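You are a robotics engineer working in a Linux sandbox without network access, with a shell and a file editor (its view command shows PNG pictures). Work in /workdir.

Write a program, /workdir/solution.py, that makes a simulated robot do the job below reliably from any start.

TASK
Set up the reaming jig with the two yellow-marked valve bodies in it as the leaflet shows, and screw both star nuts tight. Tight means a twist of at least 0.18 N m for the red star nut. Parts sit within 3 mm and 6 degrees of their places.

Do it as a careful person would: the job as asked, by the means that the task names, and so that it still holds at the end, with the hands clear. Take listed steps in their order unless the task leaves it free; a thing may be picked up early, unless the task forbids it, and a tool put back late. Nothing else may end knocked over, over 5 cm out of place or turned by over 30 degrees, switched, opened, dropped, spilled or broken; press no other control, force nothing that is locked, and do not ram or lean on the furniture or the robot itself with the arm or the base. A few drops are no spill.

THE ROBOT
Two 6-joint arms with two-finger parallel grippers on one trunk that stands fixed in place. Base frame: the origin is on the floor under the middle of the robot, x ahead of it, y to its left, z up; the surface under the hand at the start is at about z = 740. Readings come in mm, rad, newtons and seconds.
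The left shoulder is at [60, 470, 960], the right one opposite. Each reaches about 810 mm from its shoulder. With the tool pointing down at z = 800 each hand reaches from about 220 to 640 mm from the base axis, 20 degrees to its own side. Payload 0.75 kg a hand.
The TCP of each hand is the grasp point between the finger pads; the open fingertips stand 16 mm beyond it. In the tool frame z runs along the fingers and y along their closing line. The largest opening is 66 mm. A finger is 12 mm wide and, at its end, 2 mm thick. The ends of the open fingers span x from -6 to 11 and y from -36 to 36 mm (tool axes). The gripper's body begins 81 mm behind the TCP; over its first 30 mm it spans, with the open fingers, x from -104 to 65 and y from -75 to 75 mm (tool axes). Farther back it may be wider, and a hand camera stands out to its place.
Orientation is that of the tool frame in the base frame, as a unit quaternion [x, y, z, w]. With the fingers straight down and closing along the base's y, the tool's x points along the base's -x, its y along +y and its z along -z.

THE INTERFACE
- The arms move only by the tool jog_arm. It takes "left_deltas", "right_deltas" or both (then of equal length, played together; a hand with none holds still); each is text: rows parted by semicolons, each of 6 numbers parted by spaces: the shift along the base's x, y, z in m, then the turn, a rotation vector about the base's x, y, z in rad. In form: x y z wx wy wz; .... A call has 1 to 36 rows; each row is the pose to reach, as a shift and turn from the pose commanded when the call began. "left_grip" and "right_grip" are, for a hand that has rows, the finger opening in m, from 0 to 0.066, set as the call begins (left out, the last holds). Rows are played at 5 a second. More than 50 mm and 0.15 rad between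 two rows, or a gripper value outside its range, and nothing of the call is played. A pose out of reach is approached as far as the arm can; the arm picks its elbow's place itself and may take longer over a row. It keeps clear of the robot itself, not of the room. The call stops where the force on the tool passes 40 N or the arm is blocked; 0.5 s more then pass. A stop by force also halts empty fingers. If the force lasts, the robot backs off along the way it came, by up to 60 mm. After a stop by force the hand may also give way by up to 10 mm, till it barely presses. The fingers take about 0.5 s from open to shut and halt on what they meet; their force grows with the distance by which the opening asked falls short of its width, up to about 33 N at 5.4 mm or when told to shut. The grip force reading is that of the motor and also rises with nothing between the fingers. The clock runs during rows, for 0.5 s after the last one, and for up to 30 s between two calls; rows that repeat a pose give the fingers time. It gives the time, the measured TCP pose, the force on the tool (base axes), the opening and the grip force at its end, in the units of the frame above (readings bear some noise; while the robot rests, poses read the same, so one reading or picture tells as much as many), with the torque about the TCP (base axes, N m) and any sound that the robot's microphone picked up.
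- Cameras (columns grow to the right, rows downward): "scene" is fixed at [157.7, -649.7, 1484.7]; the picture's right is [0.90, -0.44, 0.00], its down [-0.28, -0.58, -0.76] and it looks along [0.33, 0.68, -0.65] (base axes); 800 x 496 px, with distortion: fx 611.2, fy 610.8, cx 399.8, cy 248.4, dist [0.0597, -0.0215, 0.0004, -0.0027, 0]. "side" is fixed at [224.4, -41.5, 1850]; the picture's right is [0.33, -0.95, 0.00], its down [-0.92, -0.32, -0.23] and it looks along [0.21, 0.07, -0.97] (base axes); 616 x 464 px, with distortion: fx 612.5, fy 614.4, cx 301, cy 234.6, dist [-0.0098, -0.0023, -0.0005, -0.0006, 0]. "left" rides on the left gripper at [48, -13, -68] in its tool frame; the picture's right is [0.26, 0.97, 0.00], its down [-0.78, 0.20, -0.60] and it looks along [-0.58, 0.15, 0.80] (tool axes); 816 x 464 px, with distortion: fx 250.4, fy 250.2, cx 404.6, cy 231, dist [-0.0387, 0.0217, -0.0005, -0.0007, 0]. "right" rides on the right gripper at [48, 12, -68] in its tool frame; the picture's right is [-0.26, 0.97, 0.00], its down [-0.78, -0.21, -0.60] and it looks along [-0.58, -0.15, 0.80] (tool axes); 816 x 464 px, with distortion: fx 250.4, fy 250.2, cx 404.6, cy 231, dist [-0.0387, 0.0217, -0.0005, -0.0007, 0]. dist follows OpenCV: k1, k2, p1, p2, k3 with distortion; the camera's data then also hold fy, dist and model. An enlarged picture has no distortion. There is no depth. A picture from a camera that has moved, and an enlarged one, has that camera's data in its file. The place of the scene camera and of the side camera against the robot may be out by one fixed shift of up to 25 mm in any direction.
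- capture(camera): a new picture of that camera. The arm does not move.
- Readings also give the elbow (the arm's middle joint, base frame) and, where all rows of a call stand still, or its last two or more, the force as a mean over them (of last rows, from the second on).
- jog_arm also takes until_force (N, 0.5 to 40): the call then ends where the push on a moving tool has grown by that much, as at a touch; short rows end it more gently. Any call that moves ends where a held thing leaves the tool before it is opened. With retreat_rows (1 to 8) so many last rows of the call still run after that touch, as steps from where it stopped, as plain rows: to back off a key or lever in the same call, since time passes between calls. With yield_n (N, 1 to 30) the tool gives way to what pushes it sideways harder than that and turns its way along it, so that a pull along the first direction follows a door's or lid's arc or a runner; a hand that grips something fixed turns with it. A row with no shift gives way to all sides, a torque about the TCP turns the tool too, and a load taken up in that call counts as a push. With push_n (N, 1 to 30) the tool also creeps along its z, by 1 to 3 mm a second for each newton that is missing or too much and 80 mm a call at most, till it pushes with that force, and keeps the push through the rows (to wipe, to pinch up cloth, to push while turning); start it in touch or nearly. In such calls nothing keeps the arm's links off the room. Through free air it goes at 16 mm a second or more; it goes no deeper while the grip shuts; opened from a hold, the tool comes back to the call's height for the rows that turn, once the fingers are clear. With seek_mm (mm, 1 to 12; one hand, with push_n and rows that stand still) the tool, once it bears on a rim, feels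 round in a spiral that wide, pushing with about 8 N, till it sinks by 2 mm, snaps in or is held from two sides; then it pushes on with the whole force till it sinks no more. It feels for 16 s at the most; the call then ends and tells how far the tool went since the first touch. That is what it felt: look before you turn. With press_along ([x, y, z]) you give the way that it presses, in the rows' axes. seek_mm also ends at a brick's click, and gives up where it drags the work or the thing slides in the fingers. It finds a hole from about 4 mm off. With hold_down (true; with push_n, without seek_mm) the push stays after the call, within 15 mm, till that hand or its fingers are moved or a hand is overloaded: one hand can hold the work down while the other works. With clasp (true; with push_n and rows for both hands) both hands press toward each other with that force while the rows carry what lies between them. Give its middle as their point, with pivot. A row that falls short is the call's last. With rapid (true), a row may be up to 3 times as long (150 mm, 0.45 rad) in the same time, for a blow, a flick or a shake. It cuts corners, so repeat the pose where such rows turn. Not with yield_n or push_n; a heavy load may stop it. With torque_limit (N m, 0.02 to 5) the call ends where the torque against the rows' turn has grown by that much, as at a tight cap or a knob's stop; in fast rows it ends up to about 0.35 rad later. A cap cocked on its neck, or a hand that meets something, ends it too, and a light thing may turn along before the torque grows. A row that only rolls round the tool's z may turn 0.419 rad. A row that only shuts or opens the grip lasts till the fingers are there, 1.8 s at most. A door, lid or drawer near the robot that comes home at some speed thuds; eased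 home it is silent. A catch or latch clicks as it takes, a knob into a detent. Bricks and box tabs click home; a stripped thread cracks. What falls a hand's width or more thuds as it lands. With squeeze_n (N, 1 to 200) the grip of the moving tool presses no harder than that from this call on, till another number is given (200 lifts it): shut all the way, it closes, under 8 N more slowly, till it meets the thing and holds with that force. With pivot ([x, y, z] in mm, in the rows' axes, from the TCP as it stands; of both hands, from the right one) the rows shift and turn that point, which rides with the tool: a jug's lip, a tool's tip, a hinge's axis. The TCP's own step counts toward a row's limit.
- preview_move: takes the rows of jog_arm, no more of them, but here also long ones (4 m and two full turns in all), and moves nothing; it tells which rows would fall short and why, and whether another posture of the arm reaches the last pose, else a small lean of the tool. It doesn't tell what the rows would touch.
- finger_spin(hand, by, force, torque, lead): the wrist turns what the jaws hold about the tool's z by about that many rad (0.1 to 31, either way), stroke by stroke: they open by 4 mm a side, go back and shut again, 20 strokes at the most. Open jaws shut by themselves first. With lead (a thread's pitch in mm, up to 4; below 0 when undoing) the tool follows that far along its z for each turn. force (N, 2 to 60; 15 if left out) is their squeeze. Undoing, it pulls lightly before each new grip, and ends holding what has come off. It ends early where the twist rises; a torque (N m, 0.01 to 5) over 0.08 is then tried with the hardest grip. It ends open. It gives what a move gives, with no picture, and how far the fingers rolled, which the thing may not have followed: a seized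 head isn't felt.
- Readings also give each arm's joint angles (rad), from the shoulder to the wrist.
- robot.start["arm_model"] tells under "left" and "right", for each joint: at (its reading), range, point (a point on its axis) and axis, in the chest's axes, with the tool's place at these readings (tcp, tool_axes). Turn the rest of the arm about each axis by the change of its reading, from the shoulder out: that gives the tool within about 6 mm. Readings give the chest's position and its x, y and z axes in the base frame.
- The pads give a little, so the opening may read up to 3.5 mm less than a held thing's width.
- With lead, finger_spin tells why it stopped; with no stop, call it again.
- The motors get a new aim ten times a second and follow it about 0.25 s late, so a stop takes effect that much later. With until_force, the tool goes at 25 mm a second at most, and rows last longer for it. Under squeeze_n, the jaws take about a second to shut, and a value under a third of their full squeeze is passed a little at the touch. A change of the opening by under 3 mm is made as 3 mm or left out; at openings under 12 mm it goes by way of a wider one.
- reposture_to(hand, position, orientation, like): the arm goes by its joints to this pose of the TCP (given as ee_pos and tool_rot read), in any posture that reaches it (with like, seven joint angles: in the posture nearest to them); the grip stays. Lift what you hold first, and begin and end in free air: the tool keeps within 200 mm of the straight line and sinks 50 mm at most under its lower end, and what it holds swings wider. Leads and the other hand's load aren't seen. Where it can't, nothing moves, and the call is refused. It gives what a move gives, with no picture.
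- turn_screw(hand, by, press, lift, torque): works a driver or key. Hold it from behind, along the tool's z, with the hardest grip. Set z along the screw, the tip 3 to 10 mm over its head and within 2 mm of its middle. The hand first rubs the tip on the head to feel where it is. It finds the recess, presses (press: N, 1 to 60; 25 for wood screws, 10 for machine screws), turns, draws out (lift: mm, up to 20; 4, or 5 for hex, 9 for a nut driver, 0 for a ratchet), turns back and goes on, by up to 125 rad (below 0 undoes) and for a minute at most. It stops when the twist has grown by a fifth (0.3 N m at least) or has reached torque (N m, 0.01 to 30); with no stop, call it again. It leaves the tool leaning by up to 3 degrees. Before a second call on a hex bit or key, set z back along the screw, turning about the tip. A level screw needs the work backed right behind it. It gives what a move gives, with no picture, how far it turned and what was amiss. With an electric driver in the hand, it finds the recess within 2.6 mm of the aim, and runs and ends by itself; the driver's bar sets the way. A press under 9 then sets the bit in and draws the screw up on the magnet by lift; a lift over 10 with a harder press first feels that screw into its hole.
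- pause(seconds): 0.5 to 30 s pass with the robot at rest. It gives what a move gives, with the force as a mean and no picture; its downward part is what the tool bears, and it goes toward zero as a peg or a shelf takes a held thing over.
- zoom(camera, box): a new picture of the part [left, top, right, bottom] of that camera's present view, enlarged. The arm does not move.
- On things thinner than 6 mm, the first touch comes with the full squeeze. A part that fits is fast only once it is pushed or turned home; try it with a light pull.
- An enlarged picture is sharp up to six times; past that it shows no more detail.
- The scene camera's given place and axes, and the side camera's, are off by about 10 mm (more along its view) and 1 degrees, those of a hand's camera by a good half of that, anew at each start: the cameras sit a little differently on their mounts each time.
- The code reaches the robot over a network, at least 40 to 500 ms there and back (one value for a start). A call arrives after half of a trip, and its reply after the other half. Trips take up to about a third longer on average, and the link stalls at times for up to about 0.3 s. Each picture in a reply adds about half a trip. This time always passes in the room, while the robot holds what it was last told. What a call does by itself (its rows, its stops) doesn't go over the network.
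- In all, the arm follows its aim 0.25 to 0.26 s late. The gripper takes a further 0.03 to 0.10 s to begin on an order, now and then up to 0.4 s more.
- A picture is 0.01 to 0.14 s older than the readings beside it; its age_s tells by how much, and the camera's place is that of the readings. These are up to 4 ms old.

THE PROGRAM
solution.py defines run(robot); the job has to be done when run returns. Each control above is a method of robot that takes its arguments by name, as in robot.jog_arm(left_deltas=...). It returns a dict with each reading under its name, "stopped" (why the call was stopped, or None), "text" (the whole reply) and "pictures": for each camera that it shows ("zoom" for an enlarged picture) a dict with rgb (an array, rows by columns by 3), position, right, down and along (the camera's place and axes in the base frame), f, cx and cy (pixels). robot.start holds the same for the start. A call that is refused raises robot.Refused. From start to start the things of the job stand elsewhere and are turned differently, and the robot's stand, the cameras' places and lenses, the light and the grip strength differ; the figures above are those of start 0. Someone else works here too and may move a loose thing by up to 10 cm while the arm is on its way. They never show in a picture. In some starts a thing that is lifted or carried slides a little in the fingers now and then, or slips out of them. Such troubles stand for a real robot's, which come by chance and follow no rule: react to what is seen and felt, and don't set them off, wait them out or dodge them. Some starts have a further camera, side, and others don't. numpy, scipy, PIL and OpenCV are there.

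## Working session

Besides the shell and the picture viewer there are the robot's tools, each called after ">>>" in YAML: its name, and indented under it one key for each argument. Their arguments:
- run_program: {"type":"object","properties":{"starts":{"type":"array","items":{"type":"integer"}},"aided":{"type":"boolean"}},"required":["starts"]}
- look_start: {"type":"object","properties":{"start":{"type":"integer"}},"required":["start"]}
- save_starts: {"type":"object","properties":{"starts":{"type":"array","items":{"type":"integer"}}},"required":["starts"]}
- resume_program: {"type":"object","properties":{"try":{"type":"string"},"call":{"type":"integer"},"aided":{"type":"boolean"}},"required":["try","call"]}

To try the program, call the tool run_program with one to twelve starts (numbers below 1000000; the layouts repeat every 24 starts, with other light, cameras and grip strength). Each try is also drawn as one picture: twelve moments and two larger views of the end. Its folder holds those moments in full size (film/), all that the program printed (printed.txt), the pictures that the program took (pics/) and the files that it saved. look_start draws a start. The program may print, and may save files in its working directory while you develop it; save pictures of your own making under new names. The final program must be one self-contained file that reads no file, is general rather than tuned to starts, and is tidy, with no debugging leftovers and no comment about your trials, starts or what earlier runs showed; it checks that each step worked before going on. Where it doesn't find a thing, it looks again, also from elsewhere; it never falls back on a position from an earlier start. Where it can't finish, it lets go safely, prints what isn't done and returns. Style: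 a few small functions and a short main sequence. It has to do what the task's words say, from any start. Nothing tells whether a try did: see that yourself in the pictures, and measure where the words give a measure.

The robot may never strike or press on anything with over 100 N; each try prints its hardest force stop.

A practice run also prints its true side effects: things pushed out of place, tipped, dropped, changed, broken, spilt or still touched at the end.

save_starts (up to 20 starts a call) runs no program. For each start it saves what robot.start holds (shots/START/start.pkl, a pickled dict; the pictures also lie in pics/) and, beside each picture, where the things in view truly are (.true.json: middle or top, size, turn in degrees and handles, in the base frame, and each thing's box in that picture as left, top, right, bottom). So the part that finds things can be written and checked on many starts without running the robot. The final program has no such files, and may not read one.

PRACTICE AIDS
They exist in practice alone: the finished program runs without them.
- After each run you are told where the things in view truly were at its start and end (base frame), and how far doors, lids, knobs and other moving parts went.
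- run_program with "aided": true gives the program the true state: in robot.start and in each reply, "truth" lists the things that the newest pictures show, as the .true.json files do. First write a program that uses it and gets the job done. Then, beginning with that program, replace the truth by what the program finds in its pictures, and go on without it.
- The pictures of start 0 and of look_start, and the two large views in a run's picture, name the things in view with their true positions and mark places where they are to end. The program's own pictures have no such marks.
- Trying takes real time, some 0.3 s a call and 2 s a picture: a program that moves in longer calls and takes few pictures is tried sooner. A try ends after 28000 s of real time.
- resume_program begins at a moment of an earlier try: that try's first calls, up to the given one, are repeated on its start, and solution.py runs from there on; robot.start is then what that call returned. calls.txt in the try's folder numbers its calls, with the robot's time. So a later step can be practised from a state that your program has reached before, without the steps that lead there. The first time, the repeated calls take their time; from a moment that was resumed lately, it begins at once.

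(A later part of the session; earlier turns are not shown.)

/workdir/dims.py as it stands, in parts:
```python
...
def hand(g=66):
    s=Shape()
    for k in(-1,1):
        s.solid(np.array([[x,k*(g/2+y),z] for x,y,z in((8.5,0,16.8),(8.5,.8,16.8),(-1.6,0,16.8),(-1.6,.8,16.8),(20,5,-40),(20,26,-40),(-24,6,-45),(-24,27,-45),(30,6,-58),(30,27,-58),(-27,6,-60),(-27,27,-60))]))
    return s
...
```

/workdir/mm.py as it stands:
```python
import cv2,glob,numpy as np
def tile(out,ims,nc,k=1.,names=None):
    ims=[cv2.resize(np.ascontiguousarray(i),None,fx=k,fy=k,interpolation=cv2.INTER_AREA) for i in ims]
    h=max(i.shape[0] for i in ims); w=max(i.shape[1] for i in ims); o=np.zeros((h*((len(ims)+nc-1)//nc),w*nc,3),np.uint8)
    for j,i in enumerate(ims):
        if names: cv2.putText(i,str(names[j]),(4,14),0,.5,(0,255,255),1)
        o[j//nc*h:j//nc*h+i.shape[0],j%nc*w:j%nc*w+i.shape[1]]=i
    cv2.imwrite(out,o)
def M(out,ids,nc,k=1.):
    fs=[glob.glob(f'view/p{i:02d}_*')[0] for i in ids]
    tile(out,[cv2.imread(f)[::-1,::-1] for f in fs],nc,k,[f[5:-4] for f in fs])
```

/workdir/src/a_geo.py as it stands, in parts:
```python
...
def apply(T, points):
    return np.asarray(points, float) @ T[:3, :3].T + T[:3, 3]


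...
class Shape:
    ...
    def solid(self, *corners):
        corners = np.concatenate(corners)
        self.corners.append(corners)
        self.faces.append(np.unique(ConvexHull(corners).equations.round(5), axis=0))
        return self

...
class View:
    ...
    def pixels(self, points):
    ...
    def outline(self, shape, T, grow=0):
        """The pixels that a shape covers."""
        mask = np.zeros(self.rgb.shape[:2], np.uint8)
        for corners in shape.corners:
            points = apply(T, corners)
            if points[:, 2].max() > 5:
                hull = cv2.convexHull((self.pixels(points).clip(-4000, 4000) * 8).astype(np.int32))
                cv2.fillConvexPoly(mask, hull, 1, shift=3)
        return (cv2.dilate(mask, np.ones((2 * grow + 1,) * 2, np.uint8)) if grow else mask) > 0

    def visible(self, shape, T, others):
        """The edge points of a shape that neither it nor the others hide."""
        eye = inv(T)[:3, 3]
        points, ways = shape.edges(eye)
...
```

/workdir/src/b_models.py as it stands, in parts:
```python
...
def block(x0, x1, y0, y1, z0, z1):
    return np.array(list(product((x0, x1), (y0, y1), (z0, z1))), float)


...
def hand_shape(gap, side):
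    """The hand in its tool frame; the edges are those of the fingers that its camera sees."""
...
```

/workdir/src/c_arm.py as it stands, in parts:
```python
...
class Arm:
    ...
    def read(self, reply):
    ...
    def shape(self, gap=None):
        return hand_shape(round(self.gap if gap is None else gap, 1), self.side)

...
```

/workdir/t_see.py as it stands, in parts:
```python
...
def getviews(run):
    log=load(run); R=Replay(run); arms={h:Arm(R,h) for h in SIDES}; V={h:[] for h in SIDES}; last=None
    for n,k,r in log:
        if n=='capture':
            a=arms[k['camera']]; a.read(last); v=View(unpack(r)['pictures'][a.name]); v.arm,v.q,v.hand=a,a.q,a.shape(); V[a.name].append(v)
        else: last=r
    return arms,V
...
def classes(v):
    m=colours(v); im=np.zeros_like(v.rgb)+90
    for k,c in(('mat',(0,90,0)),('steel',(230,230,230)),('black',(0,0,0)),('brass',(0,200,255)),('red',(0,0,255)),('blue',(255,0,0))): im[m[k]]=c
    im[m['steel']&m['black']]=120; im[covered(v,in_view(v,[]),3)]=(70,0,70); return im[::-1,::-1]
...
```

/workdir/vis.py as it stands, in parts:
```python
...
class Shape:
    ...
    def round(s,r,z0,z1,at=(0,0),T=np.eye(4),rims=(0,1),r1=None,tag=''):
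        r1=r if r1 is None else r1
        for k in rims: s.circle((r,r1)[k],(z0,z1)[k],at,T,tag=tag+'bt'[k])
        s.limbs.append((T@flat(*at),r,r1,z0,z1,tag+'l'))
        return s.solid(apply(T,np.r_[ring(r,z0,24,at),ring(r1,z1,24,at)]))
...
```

```bash
cd /workdir; cat src/b_models.py; cat src/c_arm.py
```

```text
from a_geo import *  #dev


# ---------------------------------------------------------------- the hand and the things

TABLE, PLATE = 740., 20.
POCKET_DEPTH, VALVE_FOOT, STUD_TOP = 8., 11., 97.
BRIDGE_FOOT = VALVE_FOOT + 51
BRIDGE_TOP = BRIDGE_FOOT + 12
POCKETS = [flat(x, y, 0, yaw) for x, y, yaw in
           [(x, 10, PI / 2) for x in (-77, -23, 23, 77)] + [(x, -17, 0) for x in (-50, 50)]]
TIP, PAD_X = 16., 3.4


def block(x0, x1, y0, y1, z0, z1):
    return np.array(list(product((x0, x1), (y0, y1), (z0, z1))), float)


@lru_cache
def hand_shape(gap, side):
    """The hand in its tool frame; the edges are those of the fingers that its camera sees."""
    hand = Shape()
    for k in (-1, 1):
        def finger(*points):
            return np.array([(x, k * (gap / 2 + y), z) for x, y, z in points])
        front, back = finger((8.5, .8, 16.8), (16.9, 18.9, -25)), finger((-1.6, 0, 16.8), (-24, 6.2, -45))
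        for a, b in (front, back, finger((7.5, 0, 16.8), (-.6, 0, 16.8))):
            hand.line(a + .04 * (b - a), b - .04 * (b - a), .8)
        waist = finger((19, 5, -36), (19, 23, -36), (-21, 5, -36), (-21, 23, -36))
        hand.solid(finger((8.5, 0, 16.8), (8.5, .8, 16.8), (-1.6, 0, 16.8), (-1.6, .8, 16.8)), waist)
        hand.solid(waist, finger(*product((-28, 30), (6, 28), (-52, -60))), finger(*product((-22, 22), (6, 29), (-77,))))
    hand.solid(block(-22, 22, -77, 77, -101, -76), block(-38, 33, -25, 25, -101, -76))
    hand.solid(block(30, 66, -12 - 13 * side, 12 - 13 * side, -96, -72))
    hand.solid(block(-116, -100, -26, 26, -122, -98), block(-75, -30, -26, 26, -138, -116))
    return hand.solid(block(-40, 35, -35, 35, -235, -101))


def jig_shape():
    jig = Shape().prism(rectangle(300, 100, -PLATE), [0, 0, PLATE], 3)
    for pocket in POCKETS:
        jig.loop(apply(pocket, rectangle(33.6, 17.6, 0)), 2)
    for k in (-1, 1):
        jig.circle(7.5, 0, flat(132 * k, 10)).barrel(7, 0, 4, flat(102 * k, 10))
        jig.barrel(4, 4, STUD_TOP - 1, flat(102 * k, 10), rims=(1,))
        for y in (-39, 39):
            jig.prism(apply(flat(138 * k, y, 0, PI / 2), ring(5.4, 0, 6)), [0, 0, 3], 2)
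    return jig


def vee_shape():
    face = np.array([(x, -7, z) for x, z in ((0, 0), (15, 0), (15, 26), (11, 26), (0, 15))], float)
    vee = Shape().prism(np.r_[face[1:], face[3:0:-1] * [-1, 1, 1]], [0, 14, 0], solid=False)
    return vee.solid(face, face * [1, -1, 1]).solid(face * [-1, 1, 1], face * [-1, -1, 1])


def pillar_shape(shape, T=np.eye(4)):
    shape.barrel(6, -14, 0, T, rims=()).barrel(10, 0, 5.3, T).barrel(6, 5.3, 73, T, rims=(1,))
    return shape.barrel(6, 73, 77, T, rims=(1,), r1=3.8)


def rack_shape():
    return Shape().prism(rectangle(100, 44, 0), [0, 0, 18], 3)


def valve_shape():
    valve = Shape().barrel(13.6, 38, 49.3, rims=()).barrel(13.6, 49.3, 51, rims=(1,), r1=12.2).circle(10.2, 51)
    valve.prism(ring(15.5, 28.2, 6)[:, [1, 0, 2]], [0, 0, 7.3]).solid(ring(12, 2), ring(12, 38))
    for yaw in (0, PI, -PI / 2):
        T = flat(0, 0, 12, yaw) @ spin(0, PI / 2, 0)
        valve.barrel(10.4, 12, 23, T, rims=()).barrel(11.2, 24, 36.2, T, rims=())
        valve.barrel(11.2, 36.2, 38, T, rims=(1,), r1=9.4).circle(7.3, 38, T)
    return valve


def bridge_shape():
    bridge = Shape().prism(rectangle(292, 40, 0), [0, 0, 12], 2)
    for k, (x, r) in product((-1, 1), ((132, 7.4), (102, 5.8), (50, 11.2))):
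        bridge.circle(r, 12, flat(k * x, 0))
    return bridge


def bush_shape():
    return Shape().barrel(10, 0, 11, rims=(0,)).barrel(15, 11, 22.5).circle(8.8, 23).circle(7.4, 22.9)


def washer_shape():
    return Shape().barrel(12, 0, 7.8).circle(5.3, 8)


def nut_shape():
    star = ring(1, 0, 56) * (16.45 + 1.5 * np.cos(np.arange(56) * PI / 4))[:, None]
    nut = Shape().barrel(9.2, 0, 8.8, rims=(0,)).loop(star + [0, 0, 8.8], 9).loop(star + [0, 0, 18.1], 9)
    return nut.solid(ring(16.4, 8.8), ring(16.4, 18.1), ring(14, 19.8)).circle(8.8, 20).circle(5.3, 20)


class Kind:
    """A sort of thing. Its frame has the origin under its middle as it stands in the jig.

    turns: how many yaws are as good as each other; period: the yaw after which it looks the same;
    holds: (yaw of the closing line, width, height of the fingertips); entry: the way from first touch to its seat;
    tipped: turns that lay it on its other faces.
    """

    def __init__(self, name, shape, colour, period, turns=1, holds=(), seats=(), entry=0., weight=0., tipped=()):
        self.name, self.shape, self.colour, self.period, self.turns = name, shape, colour, period, turns
        self.holds, self.seats, self.entry, self.weight = holds, seats, entry, weight
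        self.corners = np.concatenate(shape.corners)
        self.middle = (self.corners.min(0) + self.corners.max(0)) / 2
        self.radius = norm(self.corners - self.middle, axis=1).max()
        self.rests = [raised(R, -apply(R, self.corners)[:, 2].min()) for R in (np.eye(4), *tipped)]


def pair(x, z):
    return [flat(-x, 10, z), flat(x, 10, z)]


JIG = Kind('jig', jig_shape(), 'steel', 2 * PI)
RACK = Kind('rack', rack_shape(), 'steel', PI)
RACK_HOLES = [flat(-25, 0, 18), flat(25, 0, 18)]
FULL_RACK = Kind('full rack', pillar_shape(pillar_shape(rack_shape(), RACK_HOLES[0]), RACK_HOLES[1]), 'steel', PI)
VEE = Kind('vee block', vee_shape(), 'black', PI, 2, [(PI / 2, 30, 15), (0, 14, 11.5)],
           [raised(pocket, -POCKET_DEPTH) for pocket in POCKETS], POCKET_DEPTH, .7)
PILLAR = Kind('guide pillar', pillar_shape(Shape()), 'steel', 0, 24, [(0, 12, 54)], pair(132, 0), 14, .8)
VALVE = Kind('valve body', valve_shape(), 'brass', 2 * PI, 1, [(k * PI / 12, 27, 37.5) for k in range(24)],
             pair(50, VALVE_FOOT), 8, 2.)
BRIDGE = Kind('bridge plate', bridge_shape(), 'blue', PI, 2, [(0, 40, 2)], [flat(0, 10, BRIDGE_FOOT)],
              STUD_TOP - BRIDGE_FOOT, 3.4)
BUSH = Kind('guide bush', bush_shape(), 'steel', 0, 24, [(0, 30, 13)], pair(50, BRIDGE_TOP - 11), 11, .5)
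WASHER = Kind('washer', washer_shape(), 'brass', 0, 24, [(0, 24, 2)], pair(102, BRIDGE_TOP), STUD_TOP - BRIDGE_TOP, .3)
NUT = Kind('star nut', nut_shape(), 'red', 2 * PI / 7, 24, [(0, 35, 8.5)], pair(102, BRIDGE_TOP + 8),
           STUD_TOP - BRIDGE_TOP - 8, .3)
STEPS = [VEE, PILLAR, VALVE, BRIDGE, BUSH, WASHER, NUT]


class Thing:
    def __init__(self, kind, place, distance=0.):
        self.kind, self.place, self.distance = kind, place, distance

    @property
    def middle(self):
        return apply(self.place, self.kind.middle)
from b_models import *  #dev


# ---------------------------------------------------------------- the arms

SIDES = {'left': 1, 'right': -1}
DOWN = pose(axes=np.diag([-1., 1, -1]))
UPPER_ARM, FOREARM, HAND, CROOK = math.hypot(60, 300), 300., 200., math.atan2(60, 300)
LOWEST, HIGHEST = np.array([-1.6, -1.5, .55, -2.6, .3, -2.95]), np.array([1.6, 1.15, 2.9, 2.6, 2.1, 2.95])
SAG = np.array([0, 2.8, 1.8, 9, 9, 9]) / 1000
STICK, STICK_LOADED = np.array([2.2, 3.2, 5.2, 3, 3.4, 2.5]) / 1000, np.array([0, 1.3, 0, 0, 0, 0]) / 1000


def links(side, q):
    """The frames of the six joints and of the tool."""
    steps = [((60, 470 * side, 960), (0, 0, -side * q[0])), ((0, 0, 0), (0, q[1], 0)),
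             ((60, 0, 300), (0, q[2] - PI / 2, 0)), ((FOREARM, 0, 0), (-side * q[3], 0, 0)),
             ((0, 0, 0), (0, q[4], 0)), ((0, 0, 0), (-side * q[5], 0, 0)), ((HAND, 0, 0), (0, PI / 2, 0))]
    frames = [np.eye(4)]
    for place, rotation in steps:
        frames.append(frames[-1] @ pose(place, turn(*rotation)))
    return frames[1:]


def joints_for(side, T):
    """The elbow-up joint angles for a tool pose; out of reach, the arm points at it."""
    x, y, z = T[:3, 3] - HAND * T[:3, 2] - (60, 470 * side, 960)
    bend = math.acos(min(1., (x * x + y * y + z * z - UPPER_ARM ** 2 - FOREARM ** 2) / (2 * UPPER_ARM * FOREARM)))
    rise = math.atan2(z, math.hypot(x, y)) + math.atan2(FOREARM * math.sin(bend), UPPER_ARM + FOREARM * math.cos(bend))
    q = [-side * math.atan2(y, x), PI / 2 - CROOK - rise, bend + CROOK]
    M = (turn(0, 0, -side * q[0]) @ turn(0, bend - rise, 0)).T @ T[:3, :3]
    return np.array(q + [-side * math.atan2(M[1, 2], -M[2, 2]), math.acos(min(1., max(-1., M[0, 2]))),
                         -side * math.atan2(M[0, 1], -M[0, 0])])


def joint_twists(side, frames):
    """How each joint moves the tool, as twists in the base frame."""
    axes = [-side * frames[0][:3, 2], frames[1][:3, 1], frames[2][:3, 1],
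            -side * frames[3][:3, 0], frames[4][:3, 1], -side * frames[5][:3, 0]]
    return np.c_[np.cross([F[:3, 3] for F in frames[:6]], axes), axes].T


def tool_pose(place, yaw=0., lean=0.):
    """Fingers down, leaning away from the camera's side; at yaw 0 the camera is on the robot's side."""
    return flat(*place, yaw) @ spin(0, -lean, 0) @ DOWN


class Arm:
    """One arm, steered by its joint readings against sag and friction, and calibrated by its camera."""

    def __init__(self, robot, name):
        self.robot, self.name, self.side = robot, name, SIDES[name]
        self.read(robot.start)
        self.aim, self.edge = None, np.zeros(6)
        self.opening, self.held, self.grasp = 66., None, None
        self.mount = inv(links(self.side, self.q)[-1]) @ View(robot.start['pictures'][name]).told
        self.errors = np.zeros(15)
        self.doubt = spread(.03, .015, .015, .05, .03, .03, 15, 15, .5, .5, .3, 1.5, .004, .004, .004)
        self.parking = joints_for(self.side, tool_pose((290, 480 * self.side, 1020)))

    def read(self, reply):
        angles = np.delete(reply[self.name + '_joint angles'], 2)

        def misfit(q):
            frames = links(self.side, q)
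            return np.r_[(q - angles) / .0003, (frames[-1][:3, 3] - reply[self.name + '_ee_pos']) / .04,
                         (frames[2][:3, 3] - reply[self.name + '_elbow']) / .06]
        self.q = least_squares(misfit, angles, method='lm', max_nfev=21).x
        self.gap, self.reply = reply[self.name + '_finger_gap'], reply

    def tool(self, q=None):
        """Where the fingers truly are at these joint readings."""
        q = self.q if q is None else q
        return pose(self.errors[6:9]) @ links(self.side, q + self.errors[:6])[-1] @ twist(self.errors[9:])

    def solve(self, T):
        return joints_for(self.side, pose(-self.errors[6:9]) @ T @ inv(twist(self.errors[9:]))) - self.errors[:6]

    def allows(self, q, spare=0.):
        return bool((q > LOWEST - spare).all() and (q < HIGHEST + spare).all())

    def uncertainty(self, q, frame):
        """How the calibration errors move the hand, as twists in a frame, and the covariance of that."""
        frames = links(self.side, q + self.errors[:6])
        hand = adjoint(inv(frame) @ self.tool(q))
        J = np.c_[adjoint(inv(frame)) @ np.c_[joint_twists(self.side, frames), np.eye(6, 3)], hand]
        return J, J @ self.doubt @ J.T + hand @ spread(.6, .6, .6, .003, .003, .003) @ hand.T

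    def learn(self, J, prior, shift, posterior):
        """Takes in that the hand was seen off its reckoned pose by a twist."""
        gain = self.doubt @ J.T @ inv(prior)
        self.errors = self.errors + gain @ shift
        self.doubt = self.doubt - gain @ (prior - posterior) @ gain.T

    def give(self, q):
        """How far each joint sags under its load, and half the width of its friction band."""
        frames = links(self.side, q)
        at = [F[:3, 3] for F in frames]
        weights = [(1, (at[1] + at[2]) / 2, 7.8), (2, (at[2] + at[3]) / 2, 7.4),
                   (5, apply(frames[6], (-12, 0, -120)), 8.3), (5, at[6], self.held.kind.weight if self.held else 0)]
        twists = joint_twists(self.side, frames)
        torque = sum(-w / 1000 * (twists[2] + twists[3] * p[1] - twists[4] * p[0]) * (np.arange(6) <= last)
                     for last, p, w in weights)
        return SAG * torque, STICK + STICK_LOADED * np.abs(torque)

    def play(self, aims, opening=None, **options):
        """Sends joint aims as rows. After a stop, the commanded pose is the measured one."""
        if opening is not None:
            self.opening = opening
            options[self.name + '_grip'] = opening / 1000
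        for first in range(0, len(aims), 36):
            start, rows = links(self.side, self.aim)[-1], []
            for self.aim in aims[first:first + 36]:
                T = links(self.side, self.aim)[-1]
                row = np.r_[(T[:3, 3] - start[:3, 3]) / 1000, untwist(T @ inv(start))[3:]]
                rows.append(' '.join(f'{value:.6f}' for value in row))
            self.read(self.robot.jog_arm(**{self.name + '_deltas': '; '.join(rows)}, **options))
            if self.reply['stopped']:
                self.aim, self.edge = self.q.copy(), np.zeros(6)
                raise Trouble(self.reply['stopped'])

    def pace(self, a, b, step):
        """Joint angles from a to b, in rows that the robot takes."""
        n = 1
        while True:
            path = [a + (b - a) * k / n for k in range(n + 1)]
            poses = [links(self.side, q)[-1] for q in path]
            moves = np.array([untwist(inv(A) @ B) for A, B in zip(poses, poses[1:])])
            need = max(norm(moves[:, :3], axis=1).max() / step, norm(moves[:, 3:], axis=1).max() / .135)
            if need <= 1:
                return path[1:]
            n = math.ceil(n * need)

    def follow(self, path, step=40., opening=None, hold=0, **options):
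        """Goes through joint readings, each joint leading by its friction and sag."""
        sag, stick = self.give(self.q)
        last, aims = self.q, [self.aim]
        rest = self.aim - self.q + sag - self.edge * stick
        for q in path:
            sag, stick = self.give(q)
            self.edge = np.where(np.abs(q - last) > .0012, np.sign(q - last), self.edge)
            rest = rest * math.exp(-(norm(q - last) / .35) ** 2)
            aims += self.pace(aims[-1], q - sag + self.edge * stick + rest, step)
            last = q
        self.play(aims[1:] + aims[-1:] * hold, opening, **options)

    def repose(self, q):
        """Goes to joint angles through free air, and so comes to know the commanded pose."""
        T = links(self.side, q)[-1]
        self.read(self.robot.reposture_to(hand=self.name, position=T[:3, 3].tolist(), like=np.insert(q, 2, 0).tolist(),
                                          orientation=Rotation.from_matrix(T[:3, :3]).as_quat().tolist()))
        self.aim, self.edge = q, np.zeros(6)

    def miss(self, T, point=(PAD_X, 0, TIP)):
        """How far a point of the hand is from where the tool pose T would have it."""
        return apply(T, point) - apply(self.tool(), point)

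    def slide(self, T, step=12., **options):
        """Goes straight to a tool pose."""
        now = self.tool()
        n = int(norm(T[:3, 3] - now[:3, 3]) / 25) + 1
        move = untwist(inv(now) @ T)
        path = [self.solve(now @ twist(move * k / n)) for k in range(1, n + 1)]
        if not all(self.allows(q, .17) for q in path):
            raise Trouble('out of reach')
        self.follow(path, step, **options)

    def settle(self, T, across=.7, upright=1.5, point=(PAD_X, 0, TIP), tries=6):
        """Corrects until a point of the hand is at its place."""
        for _ in range(tries):
            miss = self.miss(T, point)
            if norm(miss[:2]) < across and abs(miss[2]) < upright and norm(untwist(inv(T) @ self.tool())[3:]) < .012:
                return
            self.slide(T)

    def grip(self, opening):
        self.play([self.aim] * 4, opening)

    def shape(self, gap=None):
        return hand_shape(round(self.gap if gap is None else gap, 1), self.side)

    def look(self):
        """A picture by the hand's camera, with the joint readings and the hand as it shows in it."""
        view = View(self.robot.capture(camera=self.name)['pictures'][self.name])
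        view.arm, view.q, view.hand = self, self.q, self.shape()
        return view
```

```bash
cd /workdir; cat src/d_see.py; cat t_see.py; cat rec.py; cat solution.py
```

```text
from c_arm import *  #dev


# ---------------------------------------------------------------- finding things

def colours(view):
    """Sorts the pixels by how they differ from the green mat."""
    tone = np.log(cv2.GaussianBlur(view.rgb.astype(np.float32), (0, 0), .7) + 10)
    hue = np.dstack([tone[..., 0] - tone[..., 1], tone[..., 2] - tone[..., 1], tone[..., 1]])
    green = (hue[..., 0] < -.15) & (hue[..., 1] < .03) & (view.rgb[..., 1] > 45)
    red, blue, light = np.moveaxis(hue - (np.median(hue[green], 0) if green.any() else (-.28, -.12, 4.9)), 2, 0)
    masks = {'mat': (np.hypot(red, blue) < .09) & (light > -.8), 'blue': (blue > .28) & (red < 0),
             'red': (red > .55) & (blue > -.08), 'brass': (blue < -.06) & (red > .1)}
    grey = ~np.any(list(masks.values()), 0)
    masks.update(black=grey & (light < -.4), steel=grey & (light > -.65))
    return masks


def camera(view):
    return view.arm.tool(view.q) @ view.arm.mount


def in_view(view, things):
    """The hand and the things as shapes with their poses before the camera."""
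    back = inv(camera(view))
    return [(view.hand, inv(view.arm.mount))] + [(thing.kind.shape, back @ thing.place) for thing in things]


def covered(view, shapes, grow):
    mask = np.any([view.outline(shape, T) for shape, T in shapes], 0).astype(np.uint8)
    return cv2.dilate(mask, np.ones((2 * grow + 1,) * 2, np.uint8)) > 0


def find_mount(views):
    """Where the camera sits on the hand, from the outlines of the fingers."""
    prior = spread(6, 6, 6, .012, .012, .012)
    told, fits = inv(views[0].arm.mount), []
    for view, x, y in product(views[:2], (-6, 0, 6), (-6, 0, 6)):
        fits.append(view.fit(view.hand, told, prior, (20, 8, 4), image=view.tones[..., 1].clip(0, 150), start=told @ flat(x, y)))
    start = max(fits, key=lambda fit: fit[1])[0]
    fits = [view.fit(view.hand, told, prior, (4, 2), start=start) for view in views]
    good = [untwist(inv(start) @ T) for T, share, _ in fits if share > .7]
    if not good:
        raise Trouble('the fingers do not show in the picture')
    return inv(start @ twist(np.median(good, 0)))


def blobs(mask, hidden):
    """The separate patches of a mask, with their holes filled."""
    mask = cv2.morphologyEx((mask & ~hidden).astype(np.uint8), cv2.MORPH_CLOSE, np.ones((3, 3), np.uint8))
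    mask = cv2.morphologyEx(mask, cv2.MORPH_OPEN, np.ones((2, 2), np.uint8), anchor=(0, 0))
    for contour in cv2.findContours(mask, cv2.RETR_EXTERNAL, cv2.CHAIN_APPROX_SIMPLE)[0]:
        if cv2.contourArea(contour) > 40:
            yield (cv2.drawContours(np.zeros_like(mask), [contour], 0, 1, -1) > 0) & ~hidden


def centre_of(mask):
    m = cv2.moments(mask.view(np.uint8), True)
    return np.array([m['m10'], m['m01']]) / max(m['m00'], 1)


def match(view, kind, rest, blob, hidden):
    """Lays a thing on the table so that its outline covers a patch. Gives how well it does, and the pose."""
    eye, area = camera(view), np.count_nonzero(blob)
    back, middle = inv(eye), apply(rest, kind.middle)

    def on_table(mask):
        ray = eye[:3, :3] @ view.ray(centre_of(mask))
        return eye[:3, 3] + ray * (TABLE + middle[2] - eye[2, 3]) / min(ray[2], -.05)

    def trial(x, y, yaw):
        place = flat(x, y, TABLE, yaw) @ flat(*-middle[:2]) @ rest
        mask = view.outline(kind.shape, back @ place) & ~hidden
        both = np.count_nonzero(mask & blob)
        return both / (area + np.count_nonzero(mask) - both), place, mask, np.array([x, y, yaw])

    def centred(yaw):
        tried = trial(*target[:2], yaw)
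        return trial(*(2 * target - on_table(tried[2]))[:2], yaw) if tried[0] > .1 else tried

    target = on_table(blob)
    size = area * (apply(back, target)[2] / view.focal[0] / kind.radius) ** 2
    if not .25 < size < 5 or norm(target[:2] - eye[:2, 3]) > 2.2 * (eye[2, 3] - TABLE):
        return 0., None
    period = kind.period if rest[2, 2] > .99 else 2 * PI
    best = max(map(centred, np.arange(0, period + 1e-6, PI / 9)), key=lambda tried: tried[0])
    steps = np.diag([kind.radius / 12, kind.radius / 12, .15 * (period > 0)])
    for step in (steps, steps, steps / 2, steps / 2, steps / 4, steps / 8) if best[0] > .4 else ():
        for move in (*step, *-step):
            best = max(best, trial(*best[3] + move), key=lambda tried: tried[0]) if move.any() else best
    whole = np.count_nonzero(view.outline(kind.shape, back @ best[1]))
    shown = view.inside(view.pixels(apply(back @ best[1], kind.corners))).mean()
    return best[0] * (shown * np.count_nonzero(best[2]) > .55 * whole), best[1]


def refine(view, kind, place, others, slack=3., sink=2., lean=.008):
    """Fits a standing thing's edges. Gives its pose and the share of edges found."""
    eye = camera(view)
    T = inv(eye) @ place
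    level = adjoint(inv(place) @ pose(apply(place, kind.middle)))
    prior = level @ spread(slack, slack, sink, lean, lean, slack / 20 if kind.period or place[2, 2] < .9 else 1e-4) @ level.T
    reach = min(12, max(3, slack * view.focal[0] / norm(T[:3, 3])))
    T, share, _ = view.fit(kind.shape, T, prior, (reach, max(reach / 2, 2), 2), others)
    return eye @ T, share


def sightings(view, kinds, fixed):
    """The things of these kinds that lie on the mat in a picture."""
    masks, others, found = colours(view), in_view(view, fixed), []
    hidden = covered(view, others, 3)
    for colour in ('blue', 'red', 'brass', 'black', 'steel'):
        for blob in blobs(masks[colour], hidden):
            fits = [(*match(view, kind, rest, blob, hidden), kind) for kind in kinds if kind.colour == colour
                    for rest in kind.rests]
            overlap, place, kind = max(fits, key=lambda fit: fit[0], default=(0, None, None))
            if overlap < .62:
                continue
            place, share = refine(view, kind, place, others)
            T = inv(camera(view)) @ place
            around = view.outline(kind.shape, T, 6) & ~view.outline(kind.shape, T, 2) & ~hidden
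            view.notes = getattr(view, 'notes', []) + [(kind, place, overlap, share, masks['mat'][around].mean())]  #dev
            if share > .4 and masks['mat'][around].mean() > .5:
                found.append(Thing(kind, place, norm(T[:3, 3]) / overlap ** 2))
                hidden = hidden | view.outline(kind.shape, T, 1)
    return found


def calibrate(view, jig, shape, others, reaches=(8, 4, 2), start=None):
    """Fits the jig's edges and teaches the arm by them. Gives the jig's pose as the hand reckons it, or None."""
    arm = view.arm
    J, prior = arm.uncertainty(view.q, jig)
    expected = inv(camera(view)) @ jig
    T, share, posterior = view.fit(shape, expected, prior, reaches, others, start=start)
    shift = -untwist(inv(expected) @ T)
    view.cal = (share, shift, shift @ inv(prior) @ shift, T)  #dev
    if share < .5 or shift @ inv(prior) @ shift > 60:
        return None
    arm.learn(J, prior, shift, posterior)
    return camera(view) @ T


def find_jig(views):
    """The picture that shows the jig best, and the jig's pose before that camera."""
    fits = []
    for view in views:
        hand = in_view(view, [])
        hidden = covered(view, hand, 3)
        for blob in blobs(colours(view)['steel'], hidden):
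            overlap, place = match(view, JIG, JIG.rests[0], blob, hidden)
            for yaw in (0, PI) if overlap > .6 else ():
                T = inv(camera(view)) @ place @ flat(0, 0, 0, yaw)
                T, share, _ = view.fit(JIG.shape, T, spread(10, 10, 10, .04, .04, .04), (12, 8, 4, 2), hand)
                fits.append((share * overlap ** .5, view, T))
    best = max(fits, key=lambda fit: fit[0], default=(0,))
    if best[0] < .5:
        raise Trouble('the jig was not found')
    return best[1:]
import sys,time,pickle; sys.path[:0]=['/workdir','/workdir/src']
from d_see import *
from rec import *
from mm import tile
np.set_printoptions(precision=2,suppress=True,linewidth=200)
LAY=pickle.load(open('layouts.pkl','rb'))
def getviews(run):
    log=load(run); R=Replay(run); arms={h:Arm(R,h) for h in SIDES}; V={h:[] for h in SIDES}; last=None
    for n,k,r in log:
        if n=='capture':
            a=arms[k['camera']]; a.read(last); v=View(unpack(r)['pictures'][a.name]); v.arm,v.q,v.hand=a,a.q,a.shape(); V[a.name].append(v)
        else: last=r
    return arms,V
def show(v,things):
    im=v.rgb[:,:,::-1].copy()
    for t in things:
        T=inv(camera(v))@t.place; P,_=v.visible(t.kind.shape,T,in_view(v,[]))
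        for u in v.pixels(apply(T,P)): cv2.circle(im,(int(u[0]*16),int(u[1]*16)),6,(255,0,255),-1,cv2.LINE_AA,4)
    return im[::-1,::-1]
def classes(v):
    m=colours(v); im=np.zeros_like(v.rgb)+90
    for k,c in(('mat',(0,90,0)),('steel',(230,230,230)),('black',(0,0,0)),('brass',(0,200,255)),('red',(0,0,255)),('blue',(255,0,0))): im[m[k]]=c
    im[m['steel']&m['black']]=120; im[covered(v,in_view(v,[]),3)]=(70,0,70); return im[::-1,::-1]
if __name__=='__main__':
  for run in sys.argv[1:]:
    arms,V=getviews(run); jig=None; t0=time.time()
    for h,a in arms.items():
        a.mount=find_mount(V[h]); t1=time.time(); v,T=find_jig(V[h]); t2=time.time()
        if jig is None: J=camera(v)@T; jig=flat(J[0,3],J[1,3],TABLE+PLATE,math.atan2(J[1,0],J[0,0])); print('jig',untwist(jig),LAY[int(run.split('start')[1])%24]['jig'][:2,3])
        calibrate(v,jig,JIG.shape,in_view(v,[]),(4,2),T); out=[]
        for w in sorted(V[h],key=lambda w:norm(w.q-v.q))[1:]: calibrate(w,jig,JIG.shape,in_view(w,[]),(16,8,4,2)); out.append('%.2f/%.0f'%(w.cal[0],w.cal[2]))
        print(h,V[h].index(v),*out,np.degrees(a.errors[:6]),a.errors[6:12],'%.1f %.1f %.1f'%(t1-t0,t2-t1,time.time()-t2)); t0=time.time()
    ims=[]
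    for h in SIDES:
        for v in V[h]:
            F=sightings(v,[FULL_RACK,VEE,VALVE,BRIDGE,BUSH,WASHER,NUT],[Thing(JIG,jig)]); print(h[0],' '.join('%s(%d,%d)%d/%d/%d'%(k.name.split()[-1][:4] if k is not VEE else 'vee',p[0,3],p[1,3],o*100,s*100,m*100) for k,p,o,s,m in getattr(v,'notes',[])))
            ims.append((show(v,F+[Thing(JIG,jig)]),classes(v)))
    print(time.time()-t0)
    tile('view/a.png',[i for k in(1,4,9,12) for i in ims[k]],2)
import pickle,cv2,time,numpy as np
def pack(r):
    r=dict(r)
    if 'pictures' in r: r['pictures']={k:{**p,'rgb':cv2.imencode('.png',p['rgb'],[cv2.IMWRITE_PNG_COMPRESSION,1])[1]} for k,p in r['pictures'].items()}
    return r
def unpack(r):
    r=dict(r)
    if 'pictures' in r: r['pictures']={k:{**p,'rgb':cv2.imdecode(p['rgb'],1)} for k,p in r['pictures'].items()}
    return r
class Recorder:
    def __init__(s,robot):
        s.robot=robot; s.start=robot.start; s.Refused=robot.Refused; s.f=open('rec.pkl','wb'); s.n=0; s.t=0; s.truth=None
        pickle.dump(('start',{},pack(robot.start)),s.f)
    def __getattr__(s,name):
        def call(**k):
            r=getattr(s.robot,name)(**k); s.n+=1; s.t=r.get('t',s.t); s.truth=r.get('truth',s.truth); pickle.dump((name,k,pack(r)),s.f); s.f.flush(); return r
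        return call
def load(run):
    import glob
    f=open(glob.glob(f'/workdir/runs/{run}/rec.pkl')[0],'rb'); out=[]
    try:
        while True: out.append(pickle.load(f))
    except EOFError: return out
class End(BaseException): pass
class Replay:
    class Refused(Exception): pass
    def __init__(s,run): s.log=load(run); s.start=unpack(s.log[0][2]); s.n=0; s.t=0; s.truth=None
    def __getattr__(s,name):
        def call(**k):
            if s.n+1>=len(s.log): raise End()
            if s.log[s.n+1][0]!=name:
                if name!='capture': return unpack(next(l[2] for l in s.log[s.n::-1] if 't' in l[2]))
                while s.log[s.n+1][0]!=name: s.n+=1
            s.n+=1; r=unpack(s.log[s.n][2]); s.t=r.get('t',s.t); s.truth=r.get('truth',s.truth); return r
        return call
import sys; sys.path[:0]=['/workdir','/workdir/src']
from c_arm import *
from rec import Recorder
def run(robot):
    robot=Recorder(robot); np.set_printoptions(suppress=True,linewidth=200,formatter={'float':lambda x:'%5.1f'%x}); f=open('log.txt','w')
    a=Arm(robot,'left'); a.repose(a.parking); Arm(robot,'right').repose(a.parking*0+joints_for(-1,tool_pose((290,-480,1020))))
    T=tool_pose((440,150,930),-40*DEG,0); a.follow([a.solve(T)])
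    def step(d,tag,n=1):
        q=a.q; A=a.aim; T0=a.tool(); a.play([A+d*(k+1)/n for k in range(n)]); print(tag,n,d*1000,'|',(a.q-q)*1000,'|',a.tool()[:3,3]-T0[:3,3],file=f)
    for i in range(3): step(np.zeros(6),'zero')
    d=np.array([1,1,-1,1,1,1])*.002
    step(d*15,'big',3)
    for i in range(8): step(d,'same')
    for i in range(2): step(np.zeros(6),'zero')
    for i in range(10): step(-d*1.5,'back')
    for i in range(5): step(-d,'same',4)
    for i in range(5): step(np.array([-.002,0,0,0,0,0]),'q0')
    for i in range(5): step(np.array([0,0,0,0,0,-.004]),'q5')
```

View /workdir/start0/pics/000_scene.png

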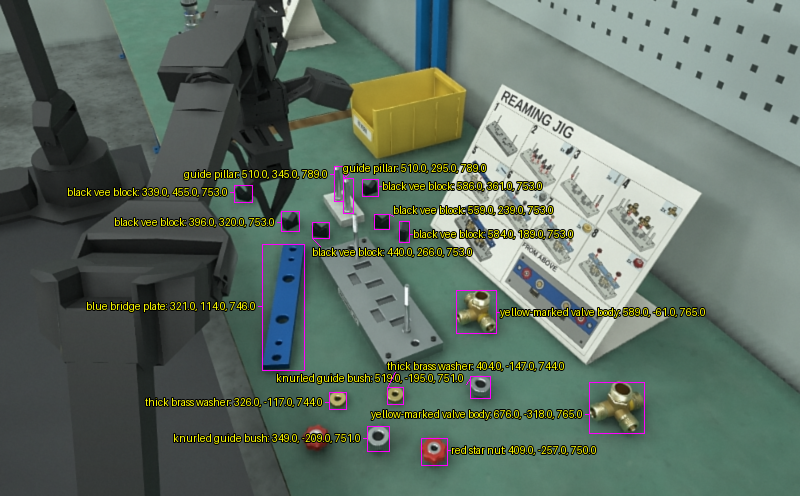

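```bash
cd /workdir; cat mm.py; rm -f view/a.png; cat > t1.py <<'E'
from t_see import *
arms,V=getviews('009_start7')
ims=[]
for k in (3,4,5,6): v=V['left'][k]; ims+=[v.rgb[::-1,::-1,::-1],classes(v)]
tile('view/a.png',ims,2)
E
python t1.py
```

```text
import cv2,glob,numpy as np
def tile(out,ims,nc,k=1.,names=None):
    ims=[cv2.resize(np.ascontiguousarray(i),None,fx=k,fy=k,interpolation=cv2.INTER_AREA) for i in ims]
    h=max(i.shape[0] for i in ims); w=max(i.shape[1] for i in ims); o=np.zeros((h*((len(ims)+nc-1)//nc),w*nc,3),np.uint8)
    for j,i in enumerate(ims):
        if names: cv2.putText(i,str(names[j]),(4,14),0,.5,(0,255,255),1)
        o[j//nc*h:j//nc*h+i.shape[0],j%nc*w:j%nc*w+i.shape[1]]=i
    cv2.imwrite(out,o)
def M(out,ids,nc,k=1.):
    fs=[glob.glob(f'view/p{i:02d}_*')[0] for i in ids]
    tile(out,[cv2.imread(f)[::-1,::-1] for f in fs],nc,k,[f[5:-4] for f in fs])
```

View /workdir/view/a.png

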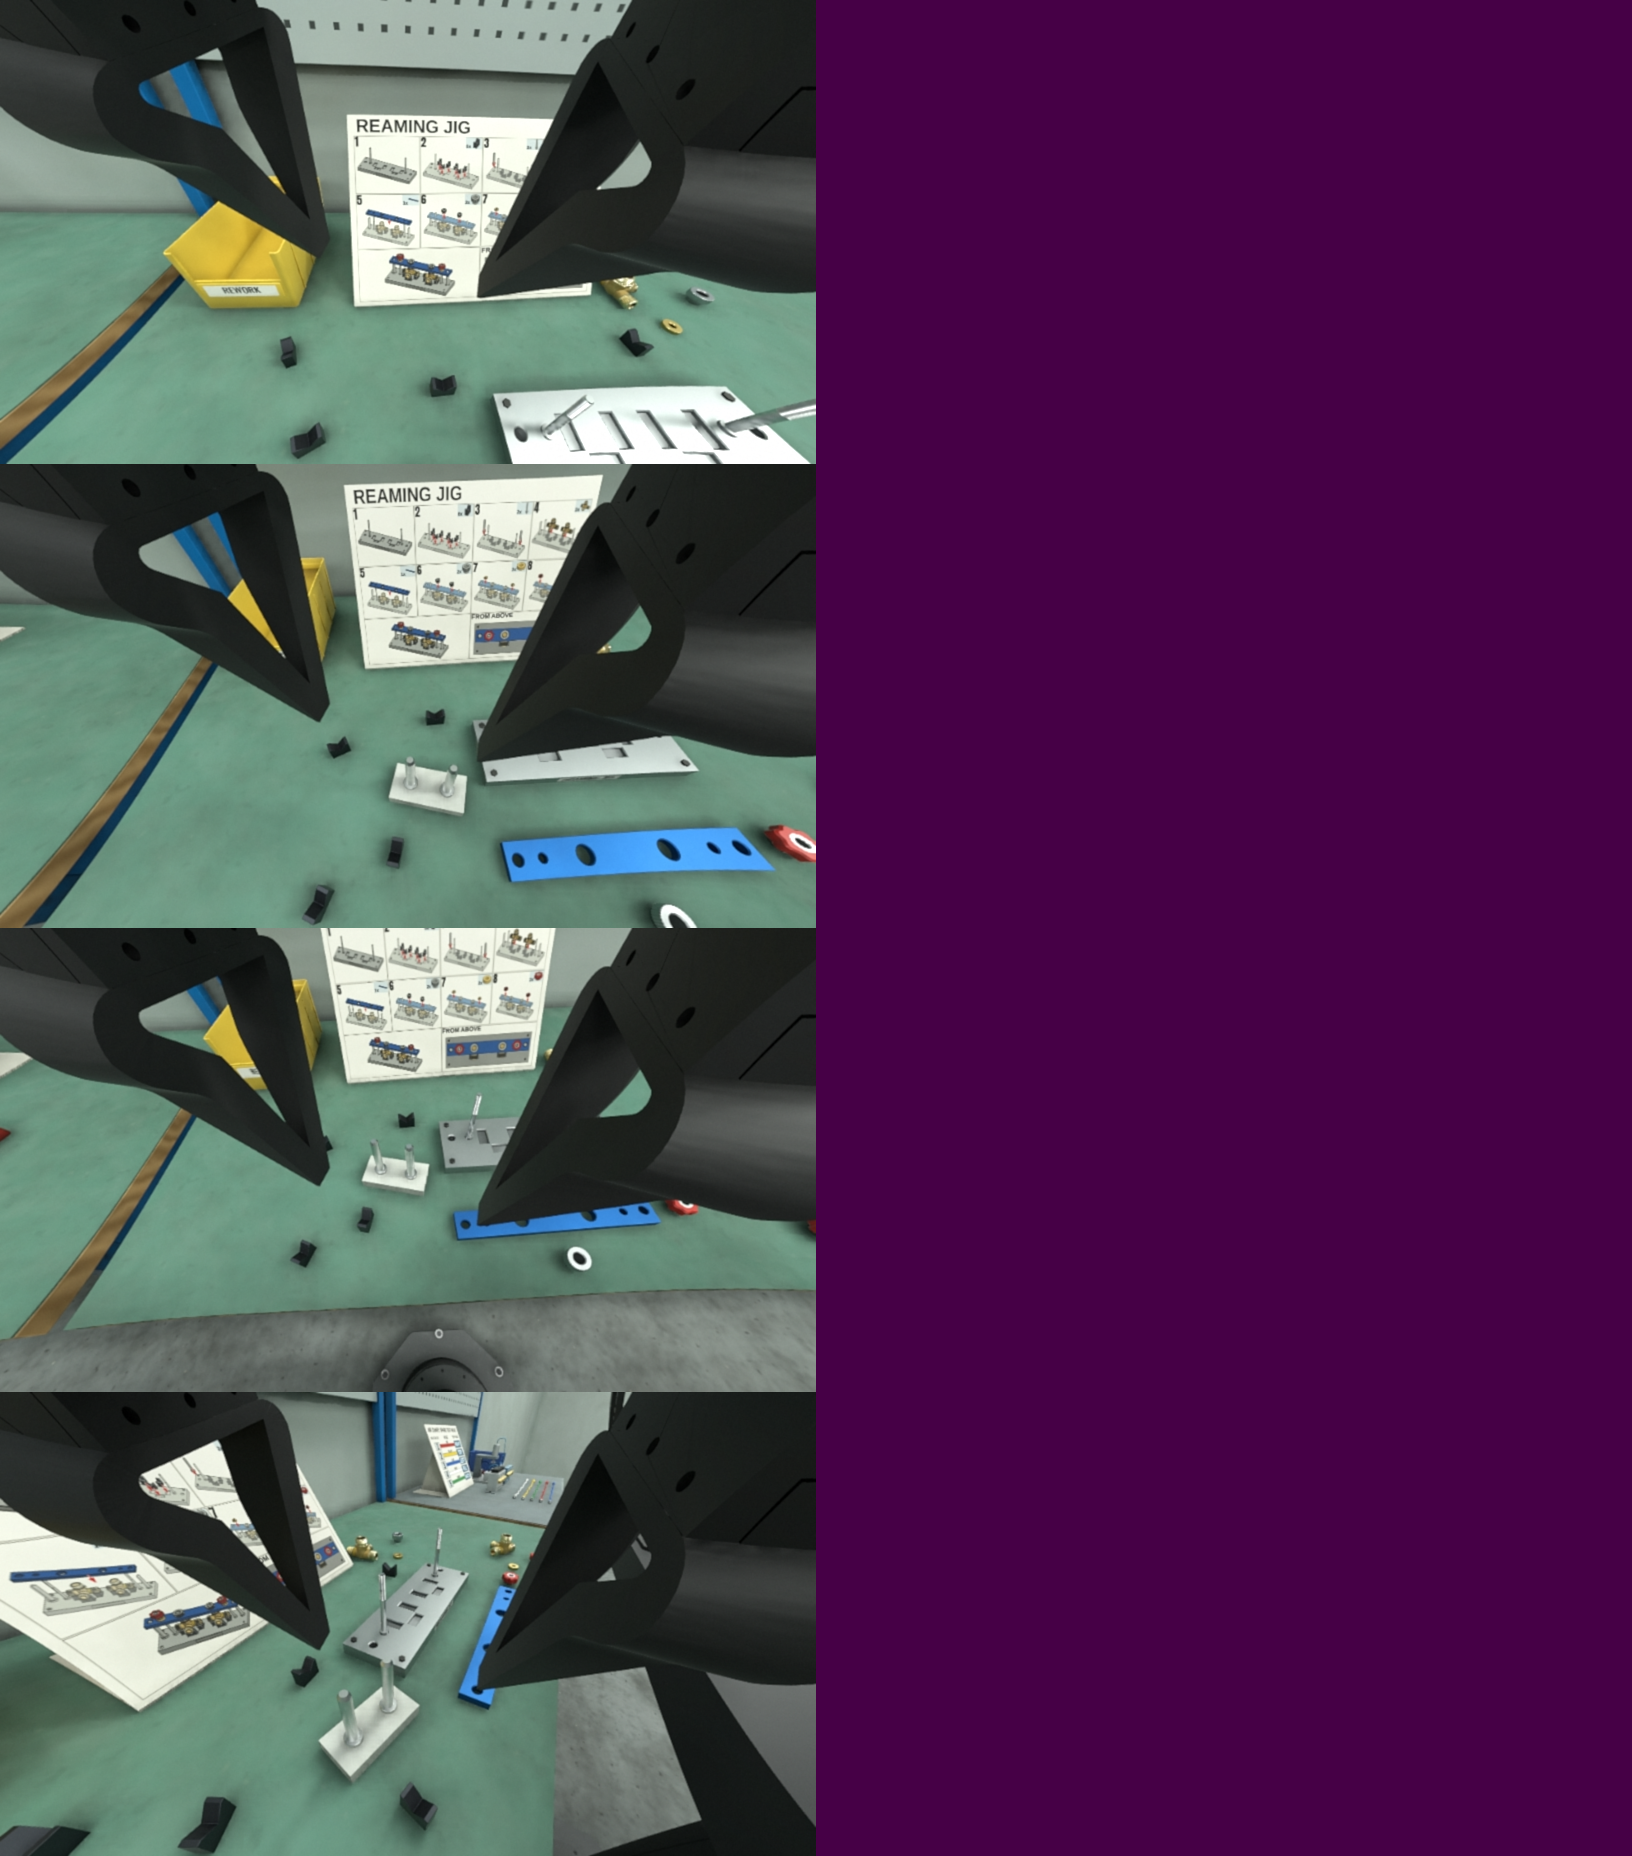

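```bash
cd /workdir; python - <<'E'
import re
s=open('src/a_geo.py').read()
old=s[s.index("            points = apply(T, corners)\n            if points[:, 2].max() > 5:"):s.index("        return (cv2.dilate(mask")]
new='''            points = apply(T, corners)
            ahead, behind = points[points[:, 2] > 8][:, None], points[points[:, 2] <= 8]
            if len(ahead) and len(behind):
                cuts = ahead + (behind - ahead) * ((8 - ahead[..., 2:]) / (behind[:, 2:] - ahead[..., 2:]))
                points = np.r_[ahead[:, 0], cuts.reshape(-1, 3)]
            if len(ahead):
                hull = cv2.convexHull((self.pixels(points).clip(-4000, 4000) * 8).astype(np.int32))
                cv2.fillConvexPoly(mask, hull, 1, shift=3)
'''
s=s.replace(old,new); open('src/a_geo.py','w').write(s)
s=open('src/b_models.py').read()
s=s.replace('''def hand_shape(gap, side):
    """The hand in its tool frame; the edges are those of the fingers that its camera sees."""''','''def hand_shape(gap, side=0):
    """The fingers in the tool frame, with the edges that the camera sees; with a side, the whole hand."""''')
s=s.replace('''    hand.solid(block(-22, 22, -77, 77, -101, -76)''','''    if not side:
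        return hand
    hand.solid(block(-22, 22, -77, 77, -101, -76)''')
open('src/b_models.py','w').write(s)
s=open('src/c_arm.py').read()
s=s.replace('''    def shape(self, gap=None):
        return hand_shape(round(self.gap if gap is None else gap, 1), self.side)

''','').replace("self.shape()","hand_shape(round(self.gap, 1))")
open('src/c_arm.py','w').write(s)
s=open('t_see.py').read().replace("a.shape()","hand_shape(round(a.gap,1))"); open('t_see.py','w').write(s)
E
rm -f view/a.png; python t_see.py 009_start7
```

```text
jig [ 514.48 -158.2   760.      0.      0.     -1.53] [ 509.83 -149.59]
left 3 0.87/4 0.72/2 0.88/2 0.70/0 0.69/1 0.79/2 0.00/0 [-1.48 -0.13  0.2  -1.78  0.1  -1.98] [-17.14 -27.33  -0.09   0.17  -0.01   0.21] 0.3 2.6 0.3
right 5 0.79/5 0.86/2 0.73/7 0.99/2 0.74/2 0.75/2 0.77/1 [ 2.32 -0.14  0.04 -0.37 -0.49  1.29] [ 14.49 -24.75   0.02   0.01  -0.09   0.3 ] 0.3 2.5 0.5
l vee(606,262)70/75/100 vee(327,196)81/86/100
l vee(570,53)79/72/100 vee(516,204)82/89/100 rack(453,69)83/55/97
l body(734,-285)67/57/78 vee(629,-243)91/90/100 vee(612,259)78/82/100 vee(571,52)77/83/100 vee(516,203)91/90/100
l body(731,-282)80/70/98 wash(660,-332)91/94/100 vee(628,-243)79/87/100 vee(611,260)80/82/100 vee(570,52)79/77/100 vee(516,204)82/84/100
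l plat(374,-165)95/96/91 nut(390,-353)67/84/93 vee(569,53)71/73/100 vee(515,204)72/75/100 vee(375,112)80/90/100 vee(328,195)76/87/100 rack(452,69)89/60/94
l plat(374,-163)88/94/100 vee(568,53)65/78/100 vee(375,113)74/75/100 vee(328,196)81/86/100 rack(449,70)89/74/97 bush(314,-171)85/65/100
l nut(385,-345)64/50/42 wash(658,-330)82/68/99 body(728,-278)79/69/78 wash(801,74)67/69/0 vee(569,53)77/61/100 vee(375,112)84/81/100 vee(517,204)85/87/100 rack(450,71)88/60/93 rack(56,-162)72/11/0
l vee(570,53)80/77/100 vee(327,195)78/85/100 vee(375,113)89/86/100 rack(451,70)89/63/87
r nut(388,-352)95/86/99 nut(352,-503)93/85/99 body(730,-283)89/68/99 wash(658,-332)88/97/100 body(438,-507)90/69/100 wash(394,-433)86/96/100 vee(626,-244)73/85/100 bush(313,-171)80/71/100
r body(732,-283)90/57/100 wash(660,-331)95/79/100 wash(439,-525)65/54/25 body(438,-507)64/71/91 vee(570,52)86/78/100 bush(715,-422)72/57/100
r wash(1221,8)64/53/0 body(733,-281)92/75/100 body(721,301)86/17/74 wash(660,-331)94/85/100 vee(628,-242)80/79/100 vee(570,54)88/86/100 bush(716,-422)79/75/100
r wash(1059,-92)98/76/0 body(732,-281)91/69/100 wash(661,-331)92/82/100 vee(628,-242)82/83/100 vee(611,262)85/82/100 vee(569,54)89/81/100 vee(515,205)92/74/100 bush(722,-428)64/33/98
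r plat(375,-163)98/99/100 nut(390,-352)91/77/99 nut(353,-502)69/57/83 body(731,-284)92/62/99 body(439,-507)73/76/98 vee(629,-242)75/81/100 vee(376,113)87/91/100 vee(328,194)88/79/100 rack(452,70)92/66/100
r plat(375,-163)95/98/100 nut(390,-351)92/80/100 nut(353,-502)90/80/95 body(439,-507)88/68/99 wash(396,-433)90/88/100 vee(623,-248)73/49/100 vee(569,53)66/76/100 vee(328,195)86/82/100 rack(451,70)85/61/98 bush(314,-170)95/77/100
r vee(609,255)74/80/99 vee(514,199)71/71/78 vee(569,53)76/77/100 vee(376,111)79/83/100 vee(631,-243)86/94/100 rack(453,69)81/64/95
r nut(353,-502)64/77/98 nut(389,-352)88/76/99 wash(660,-332)88/87/100
13.353568077087402
```

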